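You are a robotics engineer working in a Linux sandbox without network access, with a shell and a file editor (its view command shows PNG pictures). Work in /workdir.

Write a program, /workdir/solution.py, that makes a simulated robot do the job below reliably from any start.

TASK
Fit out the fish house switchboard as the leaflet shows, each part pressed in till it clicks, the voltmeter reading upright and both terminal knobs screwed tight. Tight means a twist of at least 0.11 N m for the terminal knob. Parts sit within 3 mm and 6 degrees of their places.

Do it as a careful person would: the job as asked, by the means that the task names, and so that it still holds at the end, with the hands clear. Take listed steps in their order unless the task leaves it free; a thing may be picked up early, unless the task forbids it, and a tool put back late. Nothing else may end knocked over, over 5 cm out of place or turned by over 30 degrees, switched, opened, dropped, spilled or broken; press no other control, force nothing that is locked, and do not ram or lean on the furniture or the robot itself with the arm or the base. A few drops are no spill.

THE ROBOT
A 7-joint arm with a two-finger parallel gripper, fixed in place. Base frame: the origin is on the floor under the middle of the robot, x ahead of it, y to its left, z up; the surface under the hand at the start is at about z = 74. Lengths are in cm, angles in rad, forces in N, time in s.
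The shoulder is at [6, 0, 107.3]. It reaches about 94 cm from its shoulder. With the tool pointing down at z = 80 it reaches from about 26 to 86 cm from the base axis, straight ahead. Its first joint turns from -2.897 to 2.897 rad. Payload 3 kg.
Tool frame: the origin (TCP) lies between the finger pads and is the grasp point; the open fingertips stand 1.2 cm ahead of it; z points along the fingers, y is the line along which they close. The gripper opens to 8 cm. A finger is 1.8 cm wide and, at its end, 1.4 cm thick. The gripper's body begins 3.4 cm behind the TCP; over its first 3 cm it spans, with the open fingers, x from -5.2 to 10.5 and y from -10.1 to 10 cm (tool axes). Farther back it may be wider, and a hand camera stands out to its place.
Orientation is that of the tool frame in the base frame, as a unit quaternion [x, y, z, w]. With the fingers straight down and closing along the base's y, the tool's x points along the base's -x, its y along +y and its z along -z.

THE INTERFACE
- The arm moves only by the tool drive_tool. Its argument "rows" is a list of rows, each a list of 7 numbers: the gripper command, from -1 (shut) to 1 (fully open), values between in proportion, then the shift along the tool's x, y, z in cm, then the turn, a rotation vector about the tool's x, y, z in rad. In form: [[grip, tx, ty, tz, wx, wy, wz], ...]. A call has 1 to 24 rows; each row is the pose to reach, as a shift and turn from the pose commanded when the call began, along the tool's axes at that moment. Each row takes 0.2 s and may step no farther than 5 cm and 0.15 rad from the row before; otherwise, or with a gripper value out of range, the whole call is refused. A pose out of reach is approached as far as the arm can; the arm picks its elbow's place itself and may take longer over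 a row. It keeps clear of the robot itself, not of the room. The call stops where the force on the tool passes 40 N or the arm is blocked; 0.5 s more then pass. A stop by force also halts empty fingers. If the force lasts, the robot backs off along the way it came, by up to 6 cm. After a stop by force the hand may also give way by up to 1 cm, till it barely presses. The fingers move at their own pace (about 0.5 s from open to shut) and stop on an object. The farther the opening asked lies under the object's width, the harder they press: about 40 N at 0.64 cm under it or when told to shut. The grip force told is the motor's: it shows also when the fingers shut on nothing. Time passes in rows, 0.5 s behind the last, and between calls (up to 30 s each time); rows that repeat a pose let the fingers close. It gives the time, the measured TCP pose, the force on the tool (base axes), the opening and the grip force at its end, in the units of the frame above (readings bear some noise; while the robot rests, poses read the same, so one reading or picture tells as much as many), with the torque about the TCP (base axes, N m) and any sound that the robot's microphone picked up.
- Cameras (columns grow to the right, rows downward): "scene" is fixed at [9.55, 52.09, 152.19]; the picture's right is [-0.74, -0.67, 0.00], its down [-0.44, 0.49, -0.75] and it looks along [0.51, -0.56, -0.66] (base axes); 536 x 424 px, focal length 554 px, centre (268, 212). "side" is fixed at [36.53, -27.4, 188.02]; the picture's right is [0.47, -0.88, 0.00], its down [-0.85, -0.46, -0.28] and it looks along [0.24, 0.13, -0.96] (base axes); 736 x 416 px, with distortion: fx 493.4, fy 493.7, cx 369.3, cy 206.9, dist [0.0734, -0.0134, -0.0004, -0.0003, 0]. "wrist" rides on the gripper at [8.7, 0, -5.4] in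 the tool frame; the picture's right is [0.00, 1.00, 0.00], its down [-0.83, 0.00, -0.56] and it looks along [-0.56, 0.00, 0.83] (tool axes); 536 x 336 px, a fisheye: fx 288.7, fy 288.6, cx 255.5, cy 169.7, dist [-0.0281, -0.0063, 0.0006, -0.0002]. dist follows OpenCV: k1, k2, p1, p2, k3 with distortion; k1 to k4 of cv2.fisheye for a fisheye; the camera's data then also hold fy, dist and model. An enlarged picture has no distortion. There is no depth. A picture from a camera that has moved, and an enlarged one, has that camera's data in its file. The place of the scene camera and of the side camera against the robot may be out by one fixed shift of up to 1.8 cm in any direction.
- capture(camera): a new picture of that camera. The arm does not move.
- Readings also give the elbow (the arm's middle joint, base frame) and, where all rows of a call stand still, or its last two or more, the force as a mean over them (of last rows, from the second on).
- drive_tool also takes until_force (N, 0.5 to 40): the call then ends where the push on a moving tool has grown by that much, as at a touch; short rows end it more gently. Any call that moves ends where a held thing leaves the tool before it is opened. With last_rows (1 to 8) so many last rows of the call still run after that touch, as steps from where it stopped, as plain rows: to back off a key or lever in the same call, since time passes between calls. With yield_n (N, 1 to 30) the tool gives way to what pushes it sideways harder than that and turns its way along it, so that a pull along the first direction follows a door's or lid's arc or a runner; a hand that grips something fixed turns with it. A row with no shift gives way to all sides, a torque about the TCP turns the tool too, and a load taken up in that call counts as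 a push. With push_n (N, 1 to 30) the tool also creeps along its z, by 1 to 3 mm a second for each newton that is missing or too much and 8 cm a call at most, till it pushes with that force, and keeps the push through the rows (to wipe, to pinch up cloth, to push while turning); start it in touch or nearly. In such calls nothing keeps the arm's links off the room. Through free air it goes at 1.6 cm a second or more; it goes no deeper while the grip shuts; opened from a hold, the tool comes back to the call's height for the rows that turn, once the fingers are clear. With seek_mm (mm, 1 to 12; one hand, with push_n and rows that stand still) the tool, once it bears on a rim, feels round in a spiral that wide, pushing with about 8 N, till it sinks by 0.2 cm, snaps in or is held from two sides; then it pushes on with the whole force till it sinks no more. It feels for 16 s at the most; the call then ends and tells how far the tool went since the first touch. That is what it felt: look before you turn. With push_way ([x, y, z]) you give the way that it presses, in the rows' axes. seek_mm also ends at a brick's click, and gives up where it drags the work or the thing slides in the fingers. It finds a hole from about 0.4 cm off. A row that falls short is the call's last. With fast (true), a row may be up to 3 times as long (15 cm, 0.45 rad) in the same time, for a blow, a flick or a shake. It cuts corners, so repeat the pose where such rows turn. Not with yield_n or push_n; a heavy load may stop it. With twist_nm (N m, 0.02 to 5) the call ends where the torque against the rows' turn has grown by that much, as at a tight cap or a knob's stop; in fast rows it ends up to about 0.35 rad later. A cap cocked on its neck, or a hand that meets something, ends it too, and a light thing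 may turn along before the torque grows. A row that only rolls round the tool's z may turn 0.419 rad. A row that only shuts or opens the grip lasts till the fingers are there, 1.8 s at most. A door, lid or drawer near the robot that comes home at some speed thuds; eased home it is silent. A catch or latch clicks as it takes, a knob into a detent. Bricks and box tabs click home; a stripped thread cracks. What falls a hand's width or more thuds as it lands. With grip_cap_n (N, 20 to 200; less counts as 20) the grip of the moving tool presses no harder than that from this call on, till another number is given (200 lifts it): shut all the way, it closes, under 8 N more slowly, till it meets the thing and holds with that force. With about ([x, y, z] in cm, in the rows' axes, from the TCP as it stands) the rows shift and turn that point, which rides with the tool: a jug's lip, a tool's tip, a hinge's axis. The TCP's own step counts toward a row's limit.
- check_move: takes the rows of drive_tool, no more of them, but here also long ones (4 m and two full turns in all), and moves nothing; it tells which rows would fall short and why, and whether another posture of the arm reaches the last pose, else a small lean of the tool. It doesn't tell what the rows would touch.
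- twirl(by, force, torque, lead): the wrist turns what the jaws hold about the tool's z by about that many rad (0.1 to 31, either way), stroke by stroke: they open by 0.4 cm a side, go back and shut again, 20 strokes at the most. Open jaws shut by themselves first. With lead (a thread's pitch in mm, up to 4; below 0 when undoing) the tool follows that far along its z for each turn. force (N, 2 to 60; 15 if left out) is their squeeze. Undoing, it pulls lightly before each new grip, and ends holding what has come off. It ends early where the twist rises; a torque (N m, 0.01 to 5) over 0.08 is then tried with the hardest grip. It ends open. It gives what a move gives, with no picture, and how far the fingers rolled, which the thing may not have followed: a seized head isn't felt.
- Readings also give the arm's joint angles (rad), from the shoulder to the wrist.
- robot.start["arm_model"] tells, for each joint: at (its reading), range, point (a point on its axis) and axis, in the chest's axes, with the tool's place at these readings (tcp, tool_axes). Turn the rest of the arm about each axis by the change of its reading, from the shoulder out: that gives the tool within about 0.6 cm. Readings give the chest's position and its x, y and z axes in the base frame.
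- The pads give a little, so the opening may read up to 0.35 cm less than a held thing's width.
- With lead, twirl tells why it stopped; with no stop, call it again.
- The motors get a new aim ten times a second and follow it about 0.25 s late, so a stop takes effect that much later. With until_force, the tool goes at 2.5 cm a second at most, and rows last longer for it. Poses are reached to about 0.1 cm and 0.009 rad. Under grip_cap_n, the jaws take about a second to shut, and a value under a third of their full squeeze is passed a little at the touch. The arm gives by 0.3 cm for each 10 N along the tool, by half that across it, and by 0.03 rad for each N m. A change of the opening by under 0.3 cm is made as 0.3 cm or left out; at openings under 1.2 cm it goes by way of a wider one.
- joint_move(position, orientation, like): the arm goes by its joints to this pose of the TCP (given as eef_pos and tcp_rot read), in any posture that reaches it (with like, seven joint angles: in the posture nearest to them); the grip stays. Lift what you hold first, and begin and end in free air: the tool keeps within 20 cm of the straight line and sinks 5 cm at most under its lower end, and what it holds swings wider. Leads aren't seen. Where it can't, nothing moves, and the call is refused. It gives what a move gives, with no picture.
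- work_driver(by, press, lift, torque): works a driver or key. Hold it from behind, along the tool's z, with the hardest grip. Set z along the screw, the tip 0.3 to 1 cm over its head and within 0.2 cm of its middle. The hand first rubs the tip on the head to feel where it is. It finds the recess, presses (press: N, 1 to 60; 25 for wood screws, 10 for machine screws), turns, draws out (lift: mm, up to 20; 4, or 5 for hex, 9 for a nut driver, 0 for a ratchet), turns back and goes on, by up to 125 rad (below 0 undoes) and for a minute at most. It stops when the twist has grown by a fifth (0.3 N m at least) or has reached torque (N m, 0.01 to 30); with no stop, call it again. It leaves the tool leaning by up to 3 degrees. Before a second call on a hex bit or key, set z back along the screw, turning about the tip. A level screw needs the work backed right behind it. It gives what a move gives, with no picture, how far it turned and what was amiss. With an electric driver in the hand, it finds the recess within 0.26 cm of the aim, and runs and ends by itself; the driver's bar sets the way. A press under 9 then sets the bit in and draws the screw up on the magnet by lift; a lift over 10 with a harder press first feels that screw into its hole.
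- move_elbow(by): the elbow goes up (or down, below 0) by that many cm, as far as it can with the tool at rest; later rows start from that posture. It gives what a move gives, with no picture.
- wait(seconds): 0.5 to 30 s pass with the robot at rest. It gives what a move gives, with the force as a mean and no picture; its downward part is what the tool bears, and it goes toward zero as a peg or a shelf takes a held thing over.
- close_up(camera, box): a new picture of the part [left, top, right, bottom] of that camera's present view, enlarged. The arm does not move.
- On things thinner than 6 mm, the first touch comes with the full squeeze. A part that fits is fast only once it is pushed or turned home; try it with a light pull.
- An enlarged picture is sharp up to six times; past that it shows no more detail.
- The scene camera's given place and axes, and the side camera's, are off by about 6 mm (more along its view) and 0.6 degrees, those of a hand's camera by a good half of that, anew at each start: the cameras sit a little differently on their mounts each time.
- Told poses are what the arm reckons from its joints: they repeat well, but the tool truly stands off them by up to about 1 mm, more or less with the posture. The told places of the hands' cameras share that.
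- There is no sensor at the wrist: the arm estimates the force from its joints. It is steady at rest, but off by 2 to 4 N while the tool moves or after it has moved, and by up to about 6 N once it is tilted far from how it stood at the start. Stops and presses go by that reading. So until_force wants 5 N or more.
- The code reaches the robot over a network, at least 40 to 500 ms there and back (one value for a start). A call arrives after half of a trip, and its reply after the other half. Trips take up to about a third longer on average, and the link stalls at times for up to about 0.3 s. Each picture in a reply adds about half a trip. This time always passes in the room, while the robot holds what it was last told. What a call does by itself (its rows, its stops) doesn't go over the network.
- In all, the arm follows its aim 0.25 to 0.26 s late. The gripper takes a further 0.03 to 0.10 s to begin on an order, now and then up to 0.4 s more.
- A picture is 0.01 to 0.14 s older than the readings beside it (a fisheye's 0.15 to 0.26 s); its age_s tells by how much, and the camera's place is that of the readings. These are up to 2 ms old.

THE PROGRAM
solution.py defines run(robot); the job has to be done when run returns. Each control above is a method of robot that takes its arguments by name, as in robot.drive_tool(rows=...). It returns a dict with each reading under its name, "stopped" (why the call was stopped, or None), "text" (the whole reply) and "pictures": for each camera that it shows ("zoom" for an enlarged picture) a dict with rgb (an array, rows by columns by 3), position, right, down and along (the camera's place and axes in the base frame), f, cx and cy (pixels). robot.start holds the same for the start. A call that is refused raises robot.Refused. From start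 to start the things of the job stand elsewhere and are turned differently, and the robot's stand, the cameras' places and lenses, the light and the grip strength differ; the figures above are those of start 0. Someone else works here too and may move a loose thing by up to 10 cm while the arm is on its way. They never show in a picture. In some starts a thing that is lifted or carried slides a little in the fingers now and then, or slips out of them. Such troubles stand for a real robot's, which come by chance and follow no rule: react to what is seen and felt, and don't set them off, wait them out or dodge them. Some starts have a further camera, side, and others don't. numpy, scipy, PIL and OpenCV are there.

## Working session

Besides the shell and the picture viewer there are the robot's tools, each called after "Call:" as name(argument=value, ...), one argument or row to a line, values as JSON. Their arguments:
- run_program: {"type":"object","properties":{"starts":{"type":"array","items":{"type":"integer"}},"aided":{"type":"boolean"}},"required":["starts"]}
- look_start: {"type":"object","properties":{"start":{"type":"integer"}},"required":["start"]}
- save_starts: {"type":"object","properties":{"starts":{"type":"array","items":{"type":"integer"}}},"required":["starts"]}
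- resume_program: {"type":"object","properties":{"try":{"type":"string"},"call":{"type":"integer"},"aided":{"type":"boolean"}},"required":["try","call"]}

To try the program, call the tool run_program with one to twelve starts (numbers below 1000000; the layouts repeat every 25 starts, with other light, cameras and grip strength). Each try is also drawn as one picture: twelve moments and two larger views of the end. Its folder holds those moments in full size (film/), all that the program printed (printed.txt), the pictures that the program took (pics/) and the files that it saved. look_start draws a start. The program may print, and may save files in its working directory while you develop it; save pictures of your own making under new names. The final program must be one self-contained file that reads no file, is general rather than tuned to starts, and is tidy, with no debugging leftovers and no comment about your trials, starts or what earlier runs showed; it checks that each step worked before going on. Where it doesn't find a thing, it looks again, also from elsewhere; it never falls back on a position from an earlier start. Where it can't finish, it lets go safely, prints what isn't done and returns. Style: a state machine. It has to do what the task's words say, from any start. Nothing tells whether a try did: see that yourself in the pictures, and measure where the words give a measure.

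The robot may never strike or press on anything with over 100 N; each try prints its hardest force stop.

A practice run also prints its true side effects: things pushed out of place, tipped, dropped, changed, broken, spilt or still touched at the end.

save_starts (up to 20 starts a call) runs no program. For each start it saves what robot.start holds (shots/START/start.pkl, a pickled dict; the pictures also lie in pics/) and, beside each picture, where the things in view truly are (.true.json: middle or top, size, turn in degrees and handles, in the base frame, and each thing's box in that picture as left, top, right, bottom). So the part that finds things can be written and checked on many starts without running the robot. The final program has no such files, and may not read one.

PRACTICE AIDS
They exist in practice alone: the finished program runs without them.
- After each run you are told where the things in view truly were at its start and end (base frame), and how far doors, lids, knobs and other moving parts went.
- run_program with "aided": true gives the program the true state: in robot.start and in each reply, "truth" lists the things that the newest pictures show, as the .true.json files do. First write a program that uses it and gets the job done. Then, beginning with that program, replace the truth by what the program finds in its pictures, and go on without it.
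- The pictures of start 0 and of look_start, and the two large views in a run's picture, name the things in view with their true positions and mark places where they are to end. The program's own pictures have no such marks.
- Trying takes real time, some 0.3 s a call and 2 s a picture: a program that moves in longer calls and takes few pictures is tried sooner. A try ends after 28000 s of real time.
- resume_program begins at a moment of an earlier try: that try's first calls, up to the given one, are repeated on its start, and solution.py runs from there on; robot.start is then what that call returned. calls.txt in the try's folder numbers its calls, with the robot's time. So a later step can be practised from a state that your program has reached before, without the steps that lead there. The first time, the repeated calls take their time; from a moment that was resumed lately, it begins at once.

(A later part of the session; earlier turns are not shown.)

```bash
cd /workdir && cat src/g_finding.py src/f_room.py
```

```text
# ---------------------------------------------------------------- finding things

SURE = 0.72
TUMBLED_SLANTS, TUMBLED_HEIGHTS = (12, 35, 60, 85, 115, 150), (1.1, 2.1, 3.3)


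def find_board(view, bench):
    """The board's pose in a wide picture, or None."""
    middle = view.on_level(view.centre - (0, 0.1 * view.f), bench + BOARD_HEIGHT)[0]
    attitudes = [pose(middle[2] * Z) @ turn(Z, yaw) for yaw in range(0, 360, 6)]
    match = best_of(search(view, [solid for solid in BOARD if solid.radius > 1], attitudes, middle, 36, 0.6))
    board, fit = refine(BOARD, [view], match.pose, on_a_level(1, 5, 0.5), 1.0, spacing=0.3)
    return board if fit.support > 0.55 and fit.length > 100 else None


def calibrate(lens, room, views, reach, height_spread):
    """Fits the camera's seating and the board's pose together, and tells how well they agree with the pictures."""
    seating, board = lens.seating, room.board
    fit = align(BOARD, views, lambda x, view: inverse(view.told @ seating @ nudge(x[:6])) @ about(board, (0, 0, 0), x[6:]),
                [0.6] * 3 + [0.012] * 3 + on_a_level(1, 3, height_spread), reach, spacing=0.25)
    lens.seating, room.board = seating @ nudge(fit.values[:6]), about(board, (0, 0, 0), fit.values[6:])
    return fit.support


def find_leaflet(view, room):
    """The leaflet's pose behind the board, or None."""
    attitudes = [pose(room.bench * Z) @ turn(Z, heading(room.board[:3, 0]) + yaw) for yaw in range(-24, 25, 3)]
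    match = best_of(search(view, LEAFLET_FOOT, attitudes, room.on_bench(0, 20), 20, 0.6,
                           hidden_by=moved(BOARD, room.board)))
    leaflet, fit = refine(LEAFLET, [view], match.pose, on_a_level(1, 3), 1.0, spacing=0.4)
    return leaflet if fit.support > 0.5 and fit.length > 25 else None


def find_rack(view, room):
    """The likeliest pose of the rack, which is told from the bench only by its slits, of which one may be hidden."""
    step, middle = 0.15, view.on_level(view.centre, room.bench + RACK_HEIGHT)[0]
    rgb, shown = view.flatten(middle, 30, step, room.fixtures(rack=False))
    timber = cv2.blur(tones_of(rgb)[..., 0] * shown, (21, 21)) > 0.75
    slits = cv2.morphologyEx(np.log(rgb.sum(2) + 30), cv2.MORPH_BLACKHAT, np.ones((5, 5), np.uint8))
    slits = cv2.dilate(slits, np.ones((3, 3), np.uint8)) * timber
    best = Match(0.08, 0, None)
    for yaw in range(0, 180, 2):
        marks = apply(turn(Z, yaw), [(x + dx, y, 0) for x, y in RACK_SLOTS for dx in (-0.5, 0, 0.5)])
        shown = np.array([np.roll(slits, -np.round(mark[1::-1] / step).astype(int), (0, 1)) for mark in marks])
        scores = np.partition(shown.reshape(len(RACK_SLOTS), 3, *slits.shape).min(1), 1, axis=0)[:2].mean(0)
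        _, score, _, where = cv2.minMaxLoc(cv2.blur(scores, (3, 3)))
        if score > best.score:
            best = Match(score, 0, pose(middle + (*(np.array(where) - len(scores) // 2) * step, 0)) @ turn(Z, yaw))
    return best.pose


def foreign_pixels(view, room):
    """Which pixels look at the bench from near enough, and which of those show something else."""
    pixels = np.indices(view.shape)[::-1].reshape(2, -1).T
    spots = view.on_level(pixels, room.bench)
    near = np.linalg.norm(spots - view.eye, axis=1) < min(55, 2.2 * (view.eye[2] - room.bench))
    within = (np.abs(apply(inverse(room.board), spots)[:, :2]) < BENCH_HALF).all(1)
    looked = (near & within).reshape(view.shape) & view.open_pixels(room.fixtures(rack=False))
    looked = ndimage.binary_erosion(looked, iterations=3)
    return looked, looked & ndimage.binary_opening(tones_of(view.colours())[..., 0] < 0.5, np.ones((3, 3)))


def blobs(view, mask, level):
    """The middle and the radius of each patch of the mask that is large enough for a part."""
    labels, count = ndimage.label(ndimage.binary_closing(mask, iterations=2))
    found = []
    for label in range(1, count + 1):
        spots = view.on_level(np.argwhere(labels == label)[:, ::-1], level)
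        middle = spots.mean(0)
        if len(spots) * (np.linalg.norm(middle - view.eye) / view.f) ** 2 > 0.4:
            found.append((middle, np.linalg.norm(spots - middle, axis=1).max()))
    return found


def in_plain_view(view, middle, radius):
    """Whether a patch is seen steeply enough, with room round it that neither the hand nor the frame cuts off."""
    ring = view.project(middle + (radius + 0.6) * np.array([X, Y, -X, -Y, 0 * X])).astype(int)
    return (angle_between(view.eye - middle, Z) < 46 and ring.min() >= 0 and ring.max() < min(view.shape)
            and ring[-1, 1] > view.centre[1] - 0.7 * view.f and view.open_pixels()[ring[:, 1], ring[:, 0]].all())


def marks_of(kind):
    """Points spread over the dark prints on a part's face."""
    marks = []
    for solid in kind.solids:
        if solid.paint in ("ink", "red print"):
            a, b, c, d = solid.points[4:]
            marks += [a + along * (d - a) + across * (b - a + along * (c - d - b + a))
                      for along in np.linspace(0.1, 0.9, 5) for across in (0.25, 0.5, 0.75)]
    return np.array(marks)


def turned_to_marks(view, kind, guess):
    """A round part's pose, turned about its axis till its prints lie on the darkest spots."""
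    marks = marks_of(kind)
    if not kind.is_round or not len(marks) or angle_between(guess[:3, 2], view.eye - guess[:3, 3]) > 70:
        return guess
    turns = [guess @ turn(Z, yaw) for yaw in range(0, kind.repeat, 2)]
    where = view.project(np.array([apply(turned, marks) for turned in turns])).astype(np.float32)
    return turns[np.log(cv2.remap(view.colours(1.5)[..., 1], where, None, cv2.INTER_LINEAR) + 8).sum(1).argmin()]


def right_way_round(view, kind, guess):
    """A pose turned end for end where need be. A knob has a dark hole in its foot, and a cover dark letters on its top."""
    slant = angle_between(guess[:3, 2], view.eye - apply(guess, kind.middle))
    if abs(slant - 90) < 20:
        return guess
    spots = [[(x, y, kind.top * (slant < 90)) for x in np.linspace(-0.6, 0.6, 41)] for y in np.linspace(-0.2, 0.2, 9)]
    where = view.project(apply(guess, np.array(spots))).astype(np.float32)
    light = cv2.remap(view.colours(), where, None, cv2.INTER_LINEAR).max(2) + 4
    on_both_sides = np.minimum(np.maximum.accumulate(light, 1), np.maximum.accumulate(light[:, ::-1], 1)[:, ::-1])
    dip = np.percentile(light / on_both_sides, 10)
    shows_top = dip < 0.85 if kind.family == "cover" else dip > 0.52
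    return guess if shows_top == (slant < 90) else guess @ pose(kind.top * Z) @ UPSIDE_DOWN


def settle(view, kind, guess, spread, reach, others):
    """A part's pose near a guess, and the share of its outline that is found there."""
    turned = right_way_round if kind.family in ("knob", "cover") else turned_to_marks
    for stage in (reach, 0.1):
        guess, fit = refine(kind.solids, [view], turned(view, kind, guess), spread, stage,
                            middle=kind.middle, spacing=kind.radius / 20, blockers=lambda _: others)
    return guess, fit.support * min(1, fit.length / (2 * kind.radius))


def rough_matches(view, kind, middle, reach, level, others):
    """The best few matches of each way in which a kind of part can rest on a level near a point."""
    for rest in kind.rests:
        standing = abs(rest[2, 2]) > 0.9
        yaws = range(0, (kind.repeat or 1) if standing else 360, 10)
        centre = view.on_level(view.project(middle), level + 1.3 * apply(rest, kind.middle)[2])[0]
        matches = search(view, kind.solids, [pose(level * Z) @ turn(Z, yaw) @ rest for yaw in yaws], centre,
                         max(reach, 0.8 * kind.radius), max(0.06, kind.radius / 25), hidden_by=others)
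        scores = np.array([match.score for match in matches])
        peaks = np.flatnonzero((scores >= np.roll(scores, 1)) & (scores >= np.roll(scores, -1)))
        yield from (matches[i] for i in peaks[np.argsort(-scores[peaks])][:1 if standing and kind.is_round else 4])


def resting_guesses(view, room, middle, reach, kinds, others):
    """Kinds of parts with their matches, on all the levels that may bear them near a point."""
    guesses = []
    for level in room.levels_at(view, middle):
        higher = [solid for solid in others if solid.points[:, 2].max() > level + 0.7]
        areas = view.flat_tones(middle, reach + 1, 0.1, higher).sum((0, 1)) * 0.1 ** 2
        guesses += [(kind, match) for kind in kinds if areas[TONES.index(kind.colour)] > 0.25
                    for match in rough_matches(view, kind, middle, reach, level, higher)
                    if match.share > 0.4 and room.bears(Part(kind, match.pose))]
    return guesses


def seated_guesses(view, seats, others):
    """The same for parts that lie loosely in seats of their kind."""
    guesses = []
    for kind, seat in seats:
        higher = [solid for solid in others if solid.points[:, 2].max() > seat[2, 3] + kind.top]
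        showing = [solid for solid in kind.solids if solid.middle[2] > 0]
        attitude = pose((seat[2, 3] + kind.catch) * Z, seat[:3, :3])
        guesses += [(kind, *search(view, showing, [attitude], apply(seat, kind.top * Z), 0.2, 0.08, higher))]
    return [(kind, match) for kind, match in guesses if match.share > 0.55]


def tumbled_guesses(view, room, kind, point, reach):
    """The same for a part that lies askew over a point of the board, at a few slants and heights."""
    guesses = []
    for slant, height, roll in itertools.product(TUMBLED_SLANTS, TUMBLED_HEIGHTS, (0,) if kind.is_round else (0, 90)):
        centre = np.r_[point[:2], room.board[2, 3] + height]
        askew = turn(Y, slant) @ turn(Z, roll) @ pose(-kind.middle)
        attitudes = [pose(centre[2] * Z) @ turn(Z, yaw) @ askew for yaw in range(0, 360, 10)]
        guesses += [(kind, best_of(search(view, kind.solids, attitudes, centre, reach, max(0.08, kind.radius / 20))))]
    return [(kind, match) for kind, match in guesses if match.share > 0.65]


def best_guess(view, guesses, others, lean=0.002, is_likely=lambda part: True):
    """The part that the best of some guesses settles into, and the share of its outline that is found.

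    It is free to lean by about that many rad from the way it was guessed to rest.
    """
    best, best_merit = (None, 0.0), 0.0
    for kind, match in sorted(guesses, key=lambda guess: -guess[1].score)[:14]:
        if match.score > max(0.2, best_merit):
            reach = max(0.4, kind.radius / 5) if lean > 0.1 else 0.25
            spread = [max(0.3, 0.7 * reach)] * 2 + [max(0.03, lean * kind.radius), lean, lean, 0.18]
            found, support = settle(view, kind, match.pose, spread, reach, others)
            if support > 0.55 and match.score * support ** 2 > best_merit and is_likely(Part(kind, found)):
                best, best_merit = (Part(kind, found), support), match.score * support ** 2
    return best


def touches(part, others):
    return Blocks(others).gaps_to(Blocks(part.kind.hull), part.pose[None])[0] < 0.2


def stands_out(view, room, part):
    """Whether a part's paints fit a fair share of its pixels better than what is known to be on the board."""
    pixels = np.argwhere(view.shadow_of(part.solids))[::5]
    rays, tones = unit(view.on_level(pixels[:, ::-1], 0) - view.eye), tones_of(view.colours()[tuple(pixels.T)])

    def evidence(solids):
        paints = np.array([EVIDENCE[solid.paint] for solid in solids] + [EVIDENCE["any"]])
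        return (tones * paints[cast(solids, view.eye, rays)[0]]).sum(1)

    known = moved(BOARD[1:], room.board) + [solid for fitted in room.fitted for solid in fitted.solids]
    return (evidence(part.solids) - evidence(known) > 0.5).sum() > 0.22 * len(pixels)


def recognise(view, room, middle, reach, kinds, others):
    """The part that best explains what shows near a point, or None. It may lean on one of the other solids."""
    if room.is_over_board(middle):
        return recognise_on_board(view, room, middle, reach, kinds, others)
    resting = resting_guesses(view, room, middle, reach, kinds, others)
    part, support = best_guess(view, resting, others)
    if support < SURE and others:
        leaning_part, better = best_guess(view, resting, others, 0.3, lambda guess: touches(guess, others))
        return leaning_part if better > SURE + 0.08 else part
    return part


def recognise_on_board(view, room, middle, reach, kinds, others):
    """The same for a part that has fallen into a seat, onto a level spot or askew on whatever is there."""
    def is_new(guess):
        return stands_out(view, room, guess)

    def is_propped(guess):
        return guess.middle[2] > room.board[2, 3] + guess.kind.radius / 5 and touches(guess, others) and is_new(guess)

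    resting = resting_guesses(view, room, middle, reach, kinds, others)
    seats = [(kind, seat) for kind in kinds for seat in room.open_seats(kind)
             if np.linalg.norm((seat[:3, 3] - middle)[:2]) < reach + 1]
    part, support = best_guess(view, resting, others, is_likely=is_new)
    seated_part, seated_support = best_guess(view, seated_guesses(view, seats, others), others, 0.2, is_new)
    if max(support, seated_support) > SURE + 0.1:
        return seated_part if seated_support > support - 0.1 else part
    places = [(kind, seat[:3, 3], 1.2) for kind, seat in seats] + [(kind, middle, reach) for kind in kinds]
    groups = [resting] + [tumbled_guesses(view, room, *place) for place in places]
    askew = [best_guess(view, group, others, 0.3, is_propped) for group in groups]
    askew = [(part, support - 0.08 * (part.kind in (RELAY, COVER))) for part, support in askew if part]
    part, support = max([(part, support), (seated_part, seated_support)] + askew, key=lambda best: best[1])
    return part if support >= SURE else None


def centred(held, kind, width):
    """A part's pose in the tool's frame, once the jaws have pushed it to their middle and squared it up."""
    if width is None:
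        return held
    across = Y if kind.is_round else max((side * held[:3, axis] for axis in (0, 1) for side in (1, -1)), key=Y.__matmul__)
    middle = apply(held, kind.middle)
    squared = pose(middle) @ nudge(np.r_[0, 0, 0, np.cross(across, Y)]) @ pose(-middle) @ held
    return pose(-middle[1] * Y) @ squared


def seen_in_hand(view, kind, expected):
    """The pose of the part that the jaws hold, in the tool's frame, and the share of its outline that is found.

    Where it doesn't show as expected, it is also looked for as if it had slid down between the pads.
    """
    to_camera, down = inverse(view.camera) @ view.tool, -view.tool[2, :3] * (1, 0, 1)
    spread = [0.15, 0.05, 0.3, 0.01, 0.06, 0.1 if kind.is_round else 0.01]
    best, best_support = expected, 0.0
    for slide in np.arange(0, LONGEST_SLIDE, 0.35):
        held = pose(slide * down) @ expected
        for reach in (0.3, 0.1):
            fit = align(kind.solids, [view], lambda values, _: to_camera @ about(held, kind.middle, values), spread,
                        reach, spacing=kind.radius / 25)
            held = about(held, kind.middle, fit.values)
        if not slide or fit.support > max(best_support + 0.15, SURE):
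            best, best_support = held, fit.support
        if best_support > 0.8:
            break
    return best, best_support


# ---------------------------------------------------------------- the room

@dataclass(eq=False)
class Part:
    kind: Kind
    pose: np.ndarray

    @property
    def middle(self):
        return apply(self.pose, self.kind.middle)

    @property
    def slant(self):
        return angle_between(self.pose[:3, 2], Z)

    @property
    def floor(self):
        return apply(self.pose, self.kind.points)[:, 2].min()

    @property
    def is_at_rest(self):
        return any(abs(self.slant - angle_between(rest[:3, 2], Z)) < 4 for rest in self.kind.rests)

    @property
    def hull(self):
        return moved(self.kind.hull, self.pose)

    @property
    def solids(self):
        return moved(self.kind.solids, self.pose)


@dataclass
class Room:
    """What is known of the bench and of all that is on it."""
    board: np.ndarray
    leaflet: np.ndarray = None
    rack: np.ndarray = None
    loose: list = field(default_factory=list)
    fitted: list = field(default_factory=list)

    @property
    def bench(self):
        return self.board[2, 3] - BOARD_HEIGHT

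    def on_bench(self, x, y, height=0.0):
        return np.array([*apply(self.board, (x, y, 0))[:2], self.bench + height])

    def is_over_board(self, point):
        x, y, z = apply(inverse(self.board), point)
        return abs(x) < BOARD_SIZE[0] / 2 and abs(y) < BOARD_SIZE[1] / 2 and z > -0.5

    def is_on_rack(self, part):
        return part.floor > self.bench + 0.5 and not self.is_over_board(part.middle)

    def is_in_slot(self, part):
        slots = [] if self.rack is None else apply(self.rack, [(*slot, 0) for slot in RACK_SLOTS])
        return (part.kind.family == "fuse" and part.slant < 25
                and any(np.linalg.norm(slot - part.pose[:3, 3]) < 0.5 for slot in slots))

    def bears(self, part):
        """Whether the part would rest on what is under it, and not fall through a hole."""
        drop = cast(self.fixtures(), part.middle + 50 * Z, -Z[None])[1][0] - 50
        under = max(self.bench, part.middle[2] - drop)
        to_hole = np.linalg.norm(apply(inverse(self.board), part.middle)[:2] - (ROUND_HOLES + ROCKER_HOLES), axis=1).min()
        falls = part.kind.radius < 1.5 and to_hole < 0.9 and under < self.board[2, 3] + 2 * RIM_HEIGHT
        return (abs(part.floor - under) < 0.4 and not falls) or self.is_in_slot(part)

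    def open_seats(self, kind):
        """The free seats into which a part of this kind may fall."""
        return [self.board @ seat for other, seat in STEPS[len(self.fitted):] if other.family == kind.family]

    def levels_at(self, view, point):
        """The heights on which a thing may rest that shows at this point."""
        if self.is_over_board(point):
            return ([self.board[2, 3], self.board[2, 3] + SOCKET_HEIGHT]
                    + [part.floor + COVER.top for part in self.fitted if part.kind is COVER])
        rack_top = self.bench + RACK_HEIGHT
        over = view.on_level(view.project(point), rack_top)
        near_rack = self.rack is not None and (np.abs(apply(inverse(self.rack), over)) < np.add(RACK_SIZE, 3)[[0, 1, 1]] / 2).all()
        return [self.bench] + [rack_top, rack_top - FUSES["red"].depth] * bool(near_rack)

    def fixtures(self, rack=True):
        """All that stays where it is. Till the leaflet is found, it is taken to stand right behind the board."""
        guesses = [self.board @ pose((x, 12, -BOARD_HEIGHT)) for x in (-12, 12)]
        solids = moved(BOARD, self.board)
        for leaflet in guesses if self.leaflet is None else [self.leaflet]:
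            solids += moved(LEAFLET + EASEL, leaflet)
        solids += moved(RACK, self.rack) if rack and self.rack is not None else []
        return solids + [solid for part in self.fitted for solid in part.hull]

    def obstacles(self, without=()):
        loose = [solid for part in self.loose if part not in without for solid in part.hull]
        return Blocks(self.fixtures() + moved(WALLS, self.board) + loose)

    def holes(self):
        """The air over the half of the board that has holes in it, into which a small part could fall."""
        return Blocks([box((COLUMNS[1], 0), (17, 18), 0, 40, "any").moved(self.board)])


# ---------------------------------------------------------------- ways through the room

BODY_BLOCKS, FINGER_BLOCKS = Blocks(HAND_BODY, 0.1), Blocks(fingers(0))
ROLL_SPARE, OVER_PARTS = 0.16, 5.2
LIFTS, BULGES = (0, 2, 4, 7, 11, 16, 23), (0, 6, -6, 12, -12, 20, -20, 30, -30)


class Pilot:
    """Finds poses and paths in which the arm keeps clear of the room."""

    def __init__(self, hand, room):
        self.hand, self.arm, self.room = hand, hand.arm, room

    def hand_gaps(self, tools, openings, world):
        boxes = np.tile(FINGER_BLOCKS.poses, (len(tools), 1, 1, 1))
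        boxes[:, :, 1, 3] += np.sign(boxes[:, :, 1, 3]) * np.reshape(openings, (-1, 1)) / 2
        return np.min([world.gaps(tools[:, None] @ boxes, FINGER_BLOCKS.halves), world.gaps_to(BODY_BLOCKS, tools),
                       BODY_BLOCKS.lowest(tools) - self.room.bench + 0.2], 0)

    def links_clear(self, joints, world):
        links, halves = self.arm.links(joints)
        lowest = links[:, 0, 2, 3] - np.abs(links[:, 0, 2, :3]) @ halves[0]
        return (world.gaps(links, halves) > 0.8) & (lowest > self.room.bench + 0.5)

    def arm_fits(self, tools, world):
        """Whether the arm reaches each pose, with some play left in its wrist and its links clear of the room."""
        joints, reached = self.arm.solve(tools)
        reached &= (joints[:, 6] > self.arm.low[6] + ROLL_SPARE) & (joints[:, 6] < self.arm.high[6] - ROLL_SPARE)
        reached &= (joints[:, 5] > WRIST_BEND + 0.04) & (np.abs(joints[:, 4]) < WRIST_SWIVEL - 0.1)
        return reached & self.links_clear(joints, world)

    def hover(self, tools, load=None):
        """The poses right over these in which the hand and its load pass over any loose part."""
        lowest = np.min([blocks.lowest(tools) for blocks in (FINGER_BLOCKS, BODY_BLOCKS, load) if blocks], 0)
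        return poses_from(tools[:, :3, 3] + np.outer(np.maximum(self.room.bench + OVER_PARTS - lowest, 2.5), Z),
                          tools[:, :3, :3])

    def ways_to(self, goal):
        """Lists of stops, each a pose with its joint angles, the shortest list first.

        The first stop lies right over the hand and the last right over the goal. One more may bow the way to a side.
        """
        arm, start = self.arm, self.hand.aim
        tops = min(start[2, 3], goal[2, 3]) + np.array(LIFTS)
        ups, overs = (np.array([raised(end, max(0, top - end[2, 3])) for top in tops]) for end in (start, goal))
        (firsts, _), (lasts, reached) = arm.solve(ups, self.hand.joints), arm.solve(overs)
        means, aside = (firsts + lasts) / 2, unit(np.cross(Z, (goal - start)[:3, 3]))
        ways = [(LIFTS[i], [(ups[i], firsts[i]), (overs[i], lasts[i])]) for i in np.flatnonzero(reached)]
        halfway = (ups[:, :3, 3] + overs[:, :3, 3]) / 2
        middles = np.concatenate([poses_from(halfway + bulge * aside, arm.forward(means)[0][:, :3, :3]) for bulge in BULGES])
        between, passed = arm.solve(middles, np.tile(means, (len(BULGES), 1)))
        for k in np.flatnonzero(passed & np.tile(reached, len(BULGES))):
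            bulge, i = BULGES[k // len(LIFTS)], k % len(LIFTS)
            ways.append((LIFTS[i] + 5 + 0.3 * abs(bulge),
                         [(ups[i], firsts[i]), (middles[k], between[k]), (overs[i], lasts[i])]))
        return [stops for _, stops in sorted(ways, key=lambda way: way[0])]

    def keeps_near_line(self, stops):
        """Whether each swing stays as near to the straight line as the robot asks for."""
        for (start, first), (end, last) in zip(stops, stops[1:]):
            places = self.arm.forward(np.linspace(first, last, 9))[0][:, :3, 3]
            if (np.linalg.norm(places - np.linspace(start[:3, 3], end[:3, 3], 9), axis=1).max() > 16
                    or places[:, 2].min() < min(start[2, 3], end[2, 3]) - 4):
                return False
        return True

    def route(self, goal, world, load=None, shunned=None):
        """The stops on a short clear way to the goal, or None. The load also keeps out of the shunned blocks."""
        ways, opening = self.ways_to(goal), max(self.hand.opening, self.hand.asked)
        at_ends = self.hand_gaps(np.array([self.hand.aim, goal]), opening, world).min()
        for margin in (1.2, np.clip(at_ends - 0.1, 0.05, 0.4)):
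            for stops in ways:
                joints = self.arm.sweep([angles for _, angles in stops])
                tools = self.arm.forward(joints)[0]
                lowest = min(blocks.lowest(tools).min() for blocks in (FINGER_BLOCKS, BODY_BLOCKS, load) if blocks)
                if lowest < self.room.bench + OVER_PARTS - 0.7:
                    continue
                gaps = self.hand_gaps(tools, opening, world)
                if load:
                    gaps = np.minimum(gaps, world.gaps_to(load, tools))
                if load and shunned and margin > 1:
                    gaps = np.minimum(gaps, shunned.gaps_to(load, tools) + margin)
                if gaps.min() >= margin and self.links_clear(joints, world).all() and self.keeps_near_line(stops):
                    return stops
        return None

    def efforts(self, tools, start=None):
        """How much of a journey it is to each pose, roughly in seconds."""
        start = self.hand.aim if start is None else start
        return (np.abs(self.arm.roll_for(tools) - self.arm.roll_for(start[None])) * 1.5
                + np.arccos(np.clip(tools[:, :3, 2] @ start[:3, 2], -1, 1))
                + np.linalg.norm(tools[:, :3, 3] - start[:3, 3], axis=1) / 22)

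    def viewpoints(self, target, distance, facing=None, tilts=(0, 24, 45)):
        """Poses from which the camera looks down on a point, the handiest first."""
        tools, costs = [], []
        for side, tilt in itertools.product(range(0, 360, 30), tilts):
            tool = leaning((0, 0, 0), side + heading(target - self.arm.shoulder), tilt)
            camera = tool @ CAMERA_MOUNT @ turn(X, 10)
            eye = target - distance * camera[:3, 2]
            blocked = cast(self.room.fixtures(), eye, camera[None, :3, 2])[1][0] < distance - 2
            tools.append(pose(eye - camera[:3, 3]) @ tool)
            costs.append(abs(tilt - 24) / 15 + 20 * blocked + (0 if facing is None else abs(wrapped(side - facing)) / 3))
        tools, world = np.array(tools), self.room.obstacles()
        good = (self.hand_gaps(tools, FULL_OPENING, world) > 2) & self.arm_fits(tools, world)
        order = np.argsort(costs + self.efforts(tools))
        return list(tools[order[good[order]]])
```

```bash
cd /workdir && cat src/h_planner.py src/e_hand.py
```

```text
# ---------------------------------------------------------------- planning

PAD = np.array(list(itertools.product(np.linspace(-PAD_HALF, PAD_HALF, 19), np.linspace(-PAD_HALF, TIP, 22))))
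LOOSE_TILTS, FITTING_TILTS = (0, 6, 12, 18, 24, 32, 44, 47, 50, -6, -12, -24), (0, 8, 16, -8, 24)
SHORTFALLS = (0, 8, 16, 24, 30)
THIN, JAW_PLAY, RELEASE, DRAG = 0.45, 1.3, 0.85, 5.0


@dataclass
class Grasp:
    """A tool pose for taking a part at some spot. Its width is None where the jaws meet the part askew."""
    tool: np.ndarray
    spot: np.ndarray
    width: float
    opening: float
    cost: float


@dataclass
class Transfer:
    """One journey of a part, onto the "board", the "rack" or the "bench" or as a "drag", and how many will follow it."""
    part: Part
    grasp: Grasp
    goal: np.ndarray
    onto: str
    cost: float
    to_follow: int

    @property
    def held(self):
        """The part's pose in the tool's frame."""
        return inverse(self.grasp.tool) @ self.part.pose


def tools_of(grasps):
    return np.reshape([grasp.tool for grasp in grasps], (-1, 4, 4))


def pinch(spot, across, up, tilt, rise, clearance):
    """The tool pose whose pads cover a spot that lies so high over a floor, with their corners clear of that floor."""
    ahead = np.cross(up, across)
    sine, cosine = np.sin(np.radians(tilt)), np.cos(np.radians(tilt))
    heights = PAD @ (sine, -cosine)
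    lift = max(clearance - heights.min(), rise - heights.mean())
    covering = PAD[heights + lift < max(2 * rise, clearance + THIN)]
    place = spot + (lift - rise) * up - (covering @ (cosine, sine)).mean() * ahead
    return pose(place, np.c_[ahead, across, -up]) @ turn(Y, tilt)


def fitting_grasps(part, tilt):
    """Grasps from above that leave free all that goes into the board."""
    return [Grasp(part.pose @ pinch(grip.height * Z, side * grip.axis, Z, tilt, grip.height, grip.height - 0.35),
                  apply(part.pose, grip.height * Z), grip.width, min(grip.width + JAW_PLAY, FULL_OPENING), 0)
            for grip in part.kind.grips if grip.firm for side in (1, -1)]


def loose_grasps(part, yaws=()):
    """Grasps with level jaws: at the part's grips and, askew, across its middle along the given headings."""
    corners, floor = apply(part.pose, part.kind.points), part.floor
    lines = [(part.pose[:3, :3] @ grip.axis, apply(part.pose, grip.height * Z), grip.width) for grip in part.kind.grips]
    lines = [(unit(across * (1, 1, 0)), spot, width) for across, spot, width in lines if abs(across[2]) < 0.14]
    lines += [(turn(Z, yaw)[:3, 0], part.middle, None) for yaw in yaws]
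    grasps = []
    for (across, spot, width), side, tilt in itertools.product(lines, (1, -1), LOOSE_TILTS):
        rise = spot[2] - floor
        span = 2 * np.abs((corners - spot) @ across).max()
        tool = pinch(spot, side * across, Z, tilt, rise, 0 if rise < THIN else 0.2)
        cost = abs(tilt) / 25 + (0 if width else 4 + 3 * span / part.kind.radius)
        if span < FULL_OPENING - 0.5:
            grasps.append(Grasp(tool, spot, width, min(span + JAW_PLAY, FULL_OPENING), cost))
    return grasps


def scant_grasps(part, grasps):
    """The grasps with less play in the jaws, and shifted every way in which the pads' rims still catch the part."""
    floor, top = part.floor, apply(part.pose, part.kind.points)[:, 2].max()
    can_rise = top - floor > 1.4 and not (part.kind.is_round and 25 < part.slant < 155)
    heights = np.arange(floor + 0.025, top, 0.05)
    scant = []
    for grasp, rise in itertools.product(grasps, (0, 1) if can_rise else (0,)):
        lifted = raised(grasp.tool, rise * (top - 0.8 - FINGER_BLOCKS.lowest(grasp.tool[None])[0]))
        ahead, line = np.cross(Z, lifted[:3, 1]), grasp.spot * (1, 1, 0) + np.outer(heights, Z)
        for shift in np.arange(-1.25, 1.3, 0.25):
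            on_pad = (line - lifted[:3, 3] - shift * ahead) @ lifted[:3, :3]
            covered = 0.05 * ((np.abs(on_pad[:, 0]) < PAD_HALF - 0.1) & (np.abs(on_pad[:, 2]) < TIP - 0.05)).sum()
            if covered >= min(0.5, 0.45 * (top - floor)):
                scant.append(Grasp(pose(shift * ahead) @ lifted, grasp.spot, None if rise else grasp.width,
                                   grasp.opening - JAW_PLAY / 2, grasp.cost + 4 * abs(shift) + rise))
    return scant


def turned_over(part, grasp, slant, height):
    """The part, turned about the jaws' line to a slant and set on z = 0; None if the hand would hit a floor that much lower.

    A squat part, or one that is laid down, may be let go short of that slant and of the floor: it topples the rest of the way.
    """
    across, axis = grasp.tool[:3, 1], part.pose[:3, 2]
    whole = wrapped(slant - np.degrees(np.arctan2(np.cross(Z, axis) @ across, axis[2])))
    topples = slant != 0 or part.kind.family in ("knob", "cover")
    for short in SHORTFALLS if topples else SHORTFALLS[:1]:
        attitude = part.kind.settled(turn(across, whole - np.sign(whole) * short) @ pose(axes=part.pose[:3, :3]))
        tool = (attitude @ inverse(part.pose) @ grasp.tool)[None]
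        fall = max(0, -FINGER_BLOCKS.lowest(tool)[0] - height)
        if fall < (0.4 if topples else 0.05) and BODY_BLOCKS.lowest(tool)[0] + height + fall > 0.2 * topples:
            return raised(attitude, fall)
    return None


class Planner:
    """Works out a part's next journey.

    An upright part is fitted. One that lies is first stood up, a fuse in the rack, and one on its head is
    first laid down. A part that can't be taken in the way that this needs is first shifted to a better spot.
    """

    def __init__(self, pilot):
        self.pilot, self.room = pilot, pilot.room
        self.failed, self.tried, self.taken = [], [], []

    def next_journey(self, parts, seat):
        """The journey that brings one of the parts nearest to the seat, or None."""
        plans = [plan for plan in (self.plan(part, seat) for part in parts) if plan]
        if plans:
            return min(plans, key=lambda plan: 20 * plan.to_follow + plan.cost)
        shifts = (self.shifting(part, self.room.obstacles([part])) for part in parts)
        drags = (self.dragging(part, self.room.obstacles([part])) for part in parts if not self.room.is_on_rack(part))
        resorts = itertools.chain(drags, shifts) if len(self.tried) % 3 == 2 else itertools.chain(shifts, drags)
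        return self.clearing(parts, seat) or next(filter(None, resorts), None)

    def plan(self, part, seat, without=()):
        """The part's next journey, with the likeliest sort of grasp that serves, or None."""
        world = self.room.obstacles([part, *without])
        if part.slant < 25:
            tilts = FITTING_TILTS[:1] if part.kind.family == "knob" else FITTING_TILTS
            choices = (self.fittings(part, seat, tilt, world) for tilt in tilts)
        else:
            choices = (self.turnings(part, self.grasps(part, scant), world) for scant in (False, True))
        for onward in filter(None, choices):
            for best in self.best_grasps(part, [t.grasp for t in onward], world, [t.cost for t in onward]):
                return onward[best]
            shift = None if self.room.is_in_slot(part) else self.shifting(part, world, onward)
            if shift:
                return shift
        return None

    def clearing(self, parts, seat):
        """A journey that takes another part out of the way of one of these."""
        for part in parts:
            spots = [part.middle] + [self.room.rack[:3, 3]] * (part.kind.family == "fuse")
            others = sorted((other for other in self.room.loose if other is not part),
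                            key=lambda other: np.linalg.norm(np.subtract(spots, other.middle), axis=1).min())[:6]
            for count in range(1, len(others) + 1):
                wanted = self.plan(part, seat, others[:count])
                if wanted:
                    poses = (wanted.grasp.tool, wanted.goal @ inverse(wanted.held))
                    kept = [solid for tool in poses for solid in moved(HAND_BODY + fingers(wanted.grasp.opening), tool)]
                    kept = Blocks(kept)
                    for other in sorted(others[:count], key=lambda other: kept.gaps_to(Blocks(other.kind.hull), other.pose[None])):
                        transfer = self.shifting(other, self.room.obstacles([other]), kept_free=kept)
                        if transfer:
                            return transfer
        return None

    def reachable(self, tools, gaps, costs, world, wanted=1):
        """The indices of the cheapest few poses that have room for the hand and that the arm gets to from above."""
        order = np.argsort(costs + 2 * np.maximum(1.2 - gaps, 0))
        order, found = order[((gaps > 0.15) & self.pilot.arm.within_span(tools))[order]], []
        for batch in np.array_split(order, len(order) // 80 + 1) if len(order) else []:
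            both = np.concatenate([tools[batch], self.pilot.hover(tools[batch])])
            found += list(batch[self.pilot.arm_fits(both, world).reshape(2, -1).all(0)])
            if len(found) >= wanted:
                break
        return found[:wanted]

    def grasps(self, part, scant, yaws=()):
        """The loose grasps in which the hand keeps clear of the part itself and of what it rests on."""
        grasps = loose_grasps(part, yaws)
        grasps = scant_grasps(part, grasps) if scant else grasps
        tools, openings = tools_of(grasps), [grasp.opening for grasp in grasps]
        itself = Blocks(part.solids)
        gaps = np.where(np.less(openings, FULL_OPENING), itself.gaps_to(BODY_BLOCKS, tools),
                        self.pilot.hand_gaps(tools, openings, itself))
        gaps = np.minimum(gaps, BODY_BLOCKS.lowest(tools) - part.floor)
        return [grasp for grasp, gap in zip(grasps, gaps) if gap > 0.18]

    def best_grasps(self, part, grasps, world, costs, wanted=1, spare=0.15):
        """The indices of the cheapest few grasps that can be made where the part is."""
        if not grasps:
            return []
        tools, openings = tools_of(grasps), [grasp.opening for grasp in grasps]
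        lift = pose(0.45 * Z * (part.floor > self.room.bench + 0.5))
        gaps = self.pilot.hand_gaps(lift @ tools, openings, world) + 0.05 - spare
        return self.reachable(tools, gaps, self.with_failures(tools, costs), world, wanted)

    def with_failures(self, tools, costs):
        """The costs of some poses, with those of getting there and of being like a pose that has failed."""
        costs = np.array(costs) + self.pilot.efforts(tools)
        for tool in self.failed:
            unlike = (np.abs(tools - tool)[:, :3] / (1, 1, 1, 5)).max((1, 2))
            costs += 6 * (unlike < 0.3) + 6 * (unlike < 0.05)
        return costs

    def fittings(self, part, seat, tilt, world):
        """All grasps of that tilt with which the upright part could be put on its seat."""
        goals = np.array([seat @ turn(Z, yaw) for yaw in range(0, 360, part.kind.repeat or 45)])
        options = []
        for grasp in fitting_grasps(part, tilt):
            tools = goals @ inverse(part.pose) @ grasp.tool
            gaps = self.pilot.hand_gaps(pose(0.3 * Z) @ tools, grasp.width + RELEASE, world)
            costs = self.pilot.efforts(tools, grasp.tool) + np.maximum(0.8 - gaps, 0) + abs(tilt)
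            options += [Transfer(part, grasp, goals[i], "board", costs[i], 0)
                        for i in self.reachable(tools, gaps, costs, world)]
        return options

    def turnings(self, part, grasps, world):
        """Those of the grasps with which the part could be stood up or, from its head, laid down."""
        kind, options = part.kind, []
        slants = [0] if part.slant < 135 else np.multiply((1, -1), angle_between(kind.rests[1][:3, 2], Z))
        for grasp, slant in itertools.product(grasps, slants):
            into_rack = kind.family == "fuse" and slant == 0
            attitude = turned_over(part, grasp, slant, (RACK_HEIGHT - kind.depth) * into_rack)
            if attitude is None:
                continue
            option = (self.placing(part, grasp, self.rack_goals(part), "rack", world, 0.6) if into_rack
                      else self.placing(part, grasp, self.bench_goals(kind, attitude, world), "bench", world))
            if option:
                on_edge = kind.family == "fuse" and abs(attitude[2, 0]) > 0.7
                option.cost += grasp.cost + abs(abs(slant) - angle_between(attitude[:3, 2], Z)) / 5 + 10 * on_edge
                options.append(option)
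        return options

    def shifting(self, part, world, onward=(), kept_free=None):
        """A journey over the bench, to a spot where one of the onward journeys can begin."""
        goals = self.bench_goals(part.kind, part.kind.settled(pose(axes=part.pose[:3, :3])), world)
        if kept_free:
            goals = goals[kept_free.gaps_to(Blocks(part.kind.hull), goals) > 2]
        if onward:
            good = set()
            for transfer in sorted(onward, key=lambda transfer: transfer.cost)[::len(onward) // 4 + 1]:
                tools = goals @ inverse(transfer.held)
                gaps = np.minimum(world.gaps_to(BODY_BLOCKS, tools), world.gaps_to(FINGER_BLOCKS, tools) - 1) - 1.3
                good.update(self.reachable(tools, gaps, self.detours(part, goals), world, 60))
            goals = goals[sorted(good)]
        for scant in (False, True) if len(goals) else ():
            grasps = self.grasps(part, scant, heading(self.room.board[:3, 0]) + np.arange(0, 180, 10))
            for i in self.best_grasps(part, grasps, world, [grasp.cost for grasp in grasps], 8, 0 if scant else 0.15):
                transfer = self.placing(part, grasps[i], goals, "bench", world)
                if transfer:
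                    transfer.to_follow = 1 + scant + max([0] + [other.to_follow for other in onward])
                    return transfer
        return None

    def dragging(self, part, world):
        """A pull with the shut fingertips on top of a part that the jaws can't take, to where it has more room.

        It goes toward the part's foot if it can, so that one that stands on a narrow side topples the right way.
        """
        shape, shares = Blocks(part.kind.solids), np.linspace(0, 1, 6)
        paths = np.array([[pose(share * DRAG * turn(Z, yaw)[:3, 0]) for share in shares] for yaw in range(0, 360, 15)])
        places = (paths @ raised(part.pose, 0.25)).reshape(-1, 4, 4)
        gaps = world.gaps_to(shape, places).reshape(len(paths), -1)
        over_holes = self.room.holes().gaps_to(shape, places).reshape(len(paths), -1)[:, -1] < 0
        far = np.linalg.norm((paths[:, -1] @ part.pose)[:, :2, 3] - self.pilot.arm.shoulder[:2], axis=1) - 70
        costs = np.maximum(far, 0) / 2 + 6 * over_holes - gaps.sum(1) + paths[:, -1, :3, 3] @ part.pose[:3, 2] / 2
        top = np.r_[part.middle[:2], apply(part.pose, part.kind.points)[:, 2].max()]
        shifts = [0 * X] + [part.kind.radius / 2 * turn(Z, yaw)[:3, 0] for yaw in range(0, 360, 45)]
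        tools, efforts = [], []
        for yaw, tilt, shift in itertools.product(range(0, 360, 15), (0, 15, 30, 45, -15), shifts):
            tool = leaning((0, 0, 0), yaw, tilt)
            tools.append(pose(top + shift - apply(tool, (-np.sign(tilt) * PAD_HALF, 0, TIP))) @ tool)
            efforts.append(abs(tilt) / 5 + 8 * np.linalg.norm(shift) / part.kind.radius)
        tools = np.array(tools)
        for way in [way for way in np.argsort(costs) if gaps[way].min() > min(gaps[way, 0], 0.2) - 0.05][:6]:
            along = (paths[way, :, None] @ tools).reshape(-1, 4, 4)
            room_for_hand = self.pilot.hand_gaps(along, 0, world).reshape(len(shares), -1).min(0)
            for i in self.reachable(tools, room_for_hand, self.with_failures(tools, efforts), world, 8):
                if self.pilot.arm_fits(paths[way, 1:] @ tools[i], world).all():
                    return Transfer(part, Grasp(tools[i], top, None, 0, 0), paths[way, -1] @ part.pose, "drag", 0, 3)
        return None

    def putting_back(self, transfer, held):
        """The journey to a free spot of the bench for a part in the jaws, turned as it was taken."""
        part, world = transfer.part, self.room.obstacles()
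        attitude = pose(axes=transfer.grasp.tool[:3, :3] @ held[:3, :3])
        part = Part(part.kind, pose(self.pilot.hand.aim[:3, 3]) @ attitude)
        grasp = Grasp(part.pose @ inverse(held), part.middle, transfer.grasp.width, transfer.grasp.opening, 0)
        return self.placing(part, grasp, self.bench_goals(part.kind, part.kind.settled(attitude), world), "bench", world, 0.4)

    def rack_goals(self, part):
        goals = [self.room.rack @ pose((*slot, 0)) @ turn(Z, yaw) for slot in RACK_SLOTS for yaw in (0, 180)]
        return np.reshape([goal for goal in goals if all(np.linalg.norm(other.middle - goal[:3, 3]) > 3
                                                         for other in self.room.loose if other is not part)], (-1, 4, 4))

    def bench_goals(self, kind, attitude, world):
        """Poses in free spots of the bench, at a handy distance from the arm and away from the bench's edge."""
        spots = poses_from([self.room.on_bench(x, y) for x in range(-52, 53, 4) for y in range(-33, 12, 4)], np.eye(3))
        distances = np.linalg.norm(spots[:, :2, 3] - self.pilot.arm.shoulder[:2], axis=1)
        free = (distances > 43) & (distances < 72) & (world.gaps(spots[:, None], [kind.radius] * 3) > 2)
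        for place in self.taken:
            free &= np.linalg.norm(spots[:, :3, 3] - place, axis=1) > 14
        spots = spots[free]
        return (spots[:, None] @ np.array([turn(Z, yaw) @ attitude for yaw in range(0, 360, 30)])).reshape(-1, 4, 4)

    def detours(self, part, goals):
        """What each goal costs for being out of the way, too near the arm to be taken from above, or tried before."""
        places = (part.middle, self.room.board[:3, 3], self.pilot.arm.shoulder, *self.tried)
        there, onward, out, *tried = (np.linalg.norm((goals[:, :3, 3] - place)[:, :2], axis=1) for place in places)
        return (there + onward) / 20 + np.maximum(50 - out, 0) + sum(5 * (distance < 6) for distance in tried)

    def placing(self, part, grasp, goals, onto, world, short=0.0):
        """The journey to the best of the goals, or None. The hand may stop short of them by some height."""
        if not len(goals):
            return None
        tools = pose(short * Z) @ goals @ inverse(part.pose) @ grasp.tool
        gaps = self.pilot.hand_gaps(tools, grasp.opening, world) - 0.1
        costs = self.pilot.efforts(tools, grasp.tool) + self.detours(part, goals)
        for i in self.reachable(tools, gaps, costs, world):
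            return Transfer(part, grasp, goals[i], onto, costs[i] + 2 * max(1.2 - gaps[i], 0), 1 + (part.slant > 135))
        return None
# ---------------------------------------------------------------- the hand

ROW_SHIFT, ROW_TURN, ROWS_A_CALL = 4.5, 0.13, 24
SIDE_GIVE = 0.016

# A press goes by these depths under the touch and steps for a row. The last one is brisk, to outrun the force stop.
PRESSES = [(0.6, 0.3), (1.0, 0.3), (1.35, 0.3), (1.7, 0.3), (2.0, 0.3), (2.9, 1.0)]
WRIST_PICTURE, WRIST_CENTRE, WRIST_F = (536, 336), np.array([255.5, 169.7]), 288.7


def straight(start, end, step=ROW_SHIFT):
    """Evenly spaced poses from just after the start up to the end."""
    shift = end[:3, 3] - start[:3, 3]
    spin = Rotation.from_matrix(end[:3, :3] @ start[:3, :3].T).as_rotvec()
    count = max(1, int(np.ceil(max(np.linalg.norm(shift) / step, np.linalg.norm(spin) / ROW_TURN))))
    shares = np.arange(1, count + 1)[:, None] / count
    return list(poses_from(start[:3, 3] + shares * shift, Rotation.from_rotvec(shares * spin).as_matrix() @ start[:3, :3]))


class Hand:
    """The robot's controls in terms of poses, with its newest readings."""

    def __init__(self, robot):
        self.robot, self.arm, self.lens = robot, Kinematics(robot.start), Lens()
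        self.asked, self.clicked = FULL_OPENING, False
        self.note(robot.start)
        self.aim = self.pose

    def note(self, reply):
        self.reply = reply
        self.pose = pose(reply["eef_pos"], Rotation.from_quat(reply["tcp_rot"]).as_matrix())
        self.joints, self.force = np.array(reply["joint angles"]), np.array(reply["ft_force"])
        self.opening = reply["gripper_width"]
        self.clicked |= "snap" in str(reply.get("heard"))
        self.steady = False
        return reply["stopped"]

    def drive(self, path, **options):
        """Goes through the poses, a row for each, and tells why it was stopped, if it was."""
        path = list(path)
        while path:
            sixes = [as_six(inverse(self.aim) @ target) for target in path[:ROWS_A_CALL]]
            steps = np.linalg.norm(np.diff(sixes, axis=0)[:, 3:], axis=1)
            count = 1 + np.argmax(np.r_[steps > 0.148, True])
            rows = [[2 * self.asked / FULL_OPENING - 1, *six.tolist()] for six in sixes[:count]]
            if self.note(self.robot.drive_tool(rows=rows, **options)):
                self.aim = self.pose
                return self.reply["stopped"]
            self.aim, path = path[count - 1], path[count:]
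        return None

    def move(self, target, step=ROW_SHIFT, **options):
        return self.drive(straight(self.aim, target, step), **options)

    def arrived(self):
        miss = as_six(inverse(self.aim) @ self.pose)
        if self.reply["stopped"] or np.linalg.norm(miss[:3]) > 0.4 or np.linalg.norm(miss[3:]) > 0.025:
            self.aim = self.pose
            return False
        return True

    def glide_to(self, target, step=ROW_SHIFT, **options):
        """Goes straight through free air, and tells whether it got there."""
        self.move(target, step, **options)
        return self.arrived()

    def swing_to(self, target, joints, splits=2):
        """Goes by the joints through free air, in parts if the whole is refused, and tells whether it got there."""
        if self.asked > 0 and abs(self.asked - self.opening) > 0.4:
            self.drive([self.aim])
        try:
            self.note(self.robot.joint_move(position=target[:3, 3].tolist(), like=joints.tolist(),
                                            orientation=Rotation.from_matrix(target[:3, :3]).as_quat().tolist()))
        except self.robot.Refused:
            halfway = (self.joints + joints) / 2
            return (splits > 0 and self.swing_to(self.arm.forward(halfway[None])[0][0], halfway, splits - 1)
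                    and self.swing_to(target, joints, splits - 1))
        self.aim = target
        return self.arrived()

    def command_jaws(self, opening):
        """Sets the opening that goes with the coming moves."""
        self.asked = float(np.clip(opening, 0, FULL_OPENING))

    def set_jaws(self, opening):
        self.command_jaws(opening)
        self.drive([self.aim])

    def feel_down(self, lowest, step):
        """Sinks step by step, down to a height at the most, and tells whether something bears the hand."""
        while self.aim[2, 3] > lowest + 0.01:
            stopped = self.move(raised(self.aim, -min(step, self.aim[2, 3] - lowest)), 0.25)
            if stopped or self.pose[2, 3] - self.aim[2, 3] > 0.14:
                return True
        return False

    def ease(self):
        """Takes off a push."""
        if np.linalg.norm((self.pose - self.aim)[:3, 3]) > 0.08:
            self.move(pose(self.pose[:3, 3], self.aim[:3, :3]))

    def sink(self, lowest):
        """Pushes down lightly, giving way to the sides, as long as the hand sinks and is over a height."""
        before = np.inf
        while lowest < self.pose[2, 3] < before - 0.05:
            before = self.pose[2, 3]
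            self.move(pose((*SIDE_GIVE * self.force[:2], before - 0.65 - self.aim[2, 3])) @ self.aim, 0.3)

    def press(self):
        """Presses down harder and harder, giving way to the sides, and tells whether something clicked."""
        touching, slant = pose(self.pose[:3, 3], self.aim[:3, :3]), np.zeros(2)
        for depth, step in PRESSES:
            for _ in range(3):
                if self.clicked:
                    return True
                height = touching[2, 3]
                if not self.move(pose((*slant * depth, -depth)) @ touching, step):
                    slant += SIDE_GIVE * self.force[:2] / depth
                touching[2, 3] = min(height, self.pose[2, 3])
                if touching[2, 3] > height - 0.2:
                    break
        return self.clicked

    def twirl(self, by, torque, pitch):
        """Turns what the jaws hold along its thread, for some strokes. Tells how far, and whether the twist stopped it."""
        stopped = self.note(self.robot.twirl(by=by, force=15, torque=torque, lead=pitch * float(np.sign(by))))
        self.aim = self.pose
        self.command_jaws(self.opening)
        return abs(self.reply["fingers rolled"]), "torque" in str(stopped)

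    def tighten(self, degrees, torque):
        """Reaches back with open jaws, shuts them hard and turns slowly, up to a twist."""
        start = self.aim
        self.move(start @ turn(Z, -degrees))
        self.set_jaws(0)
        self.drive([start @ turn(Z, back) for back in np.linspace(-degrees, 0, 15)], twist_nm=torque)

    def look(self, point=None, half=None):
        """An enlarged wrist picture: of all that lies ahead, or of so many cm round a point."""
        if not self.steady:
            self.note(self.robot.wait(seconds=0.5))
            self.steady = True
        frame = [55, 0, 456, 320]
        if point is not None:
            ahead = apply(inverse(self.pose @ CAMERA_MOUNT @ self.lens.seating), point)
            middle = WRIST_CENTRE + WRIST_F * unit(ahead[:2]) * np.radians(angle_between(ahead, Z))
            size = np.clip(WRIST_F * np.arctan(half / np.linalg.norm(ahead)), 25, 160)
            middle = np.clip(middle, (size, 12), np.subtract(WRIST_PICTURE, (size, 12)))
            sizes = np.array([size, min(size, middle[1], WRIST_PICTURE[1] - middle[1])])
            frame = [int(edge) for edge in (*(middle - sizes), *(middle + sizes))]
        return View(self.robot.close_up(camera="wrist", box=frame)["pictures"]["zoom"], self.lens, self.opening)
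```

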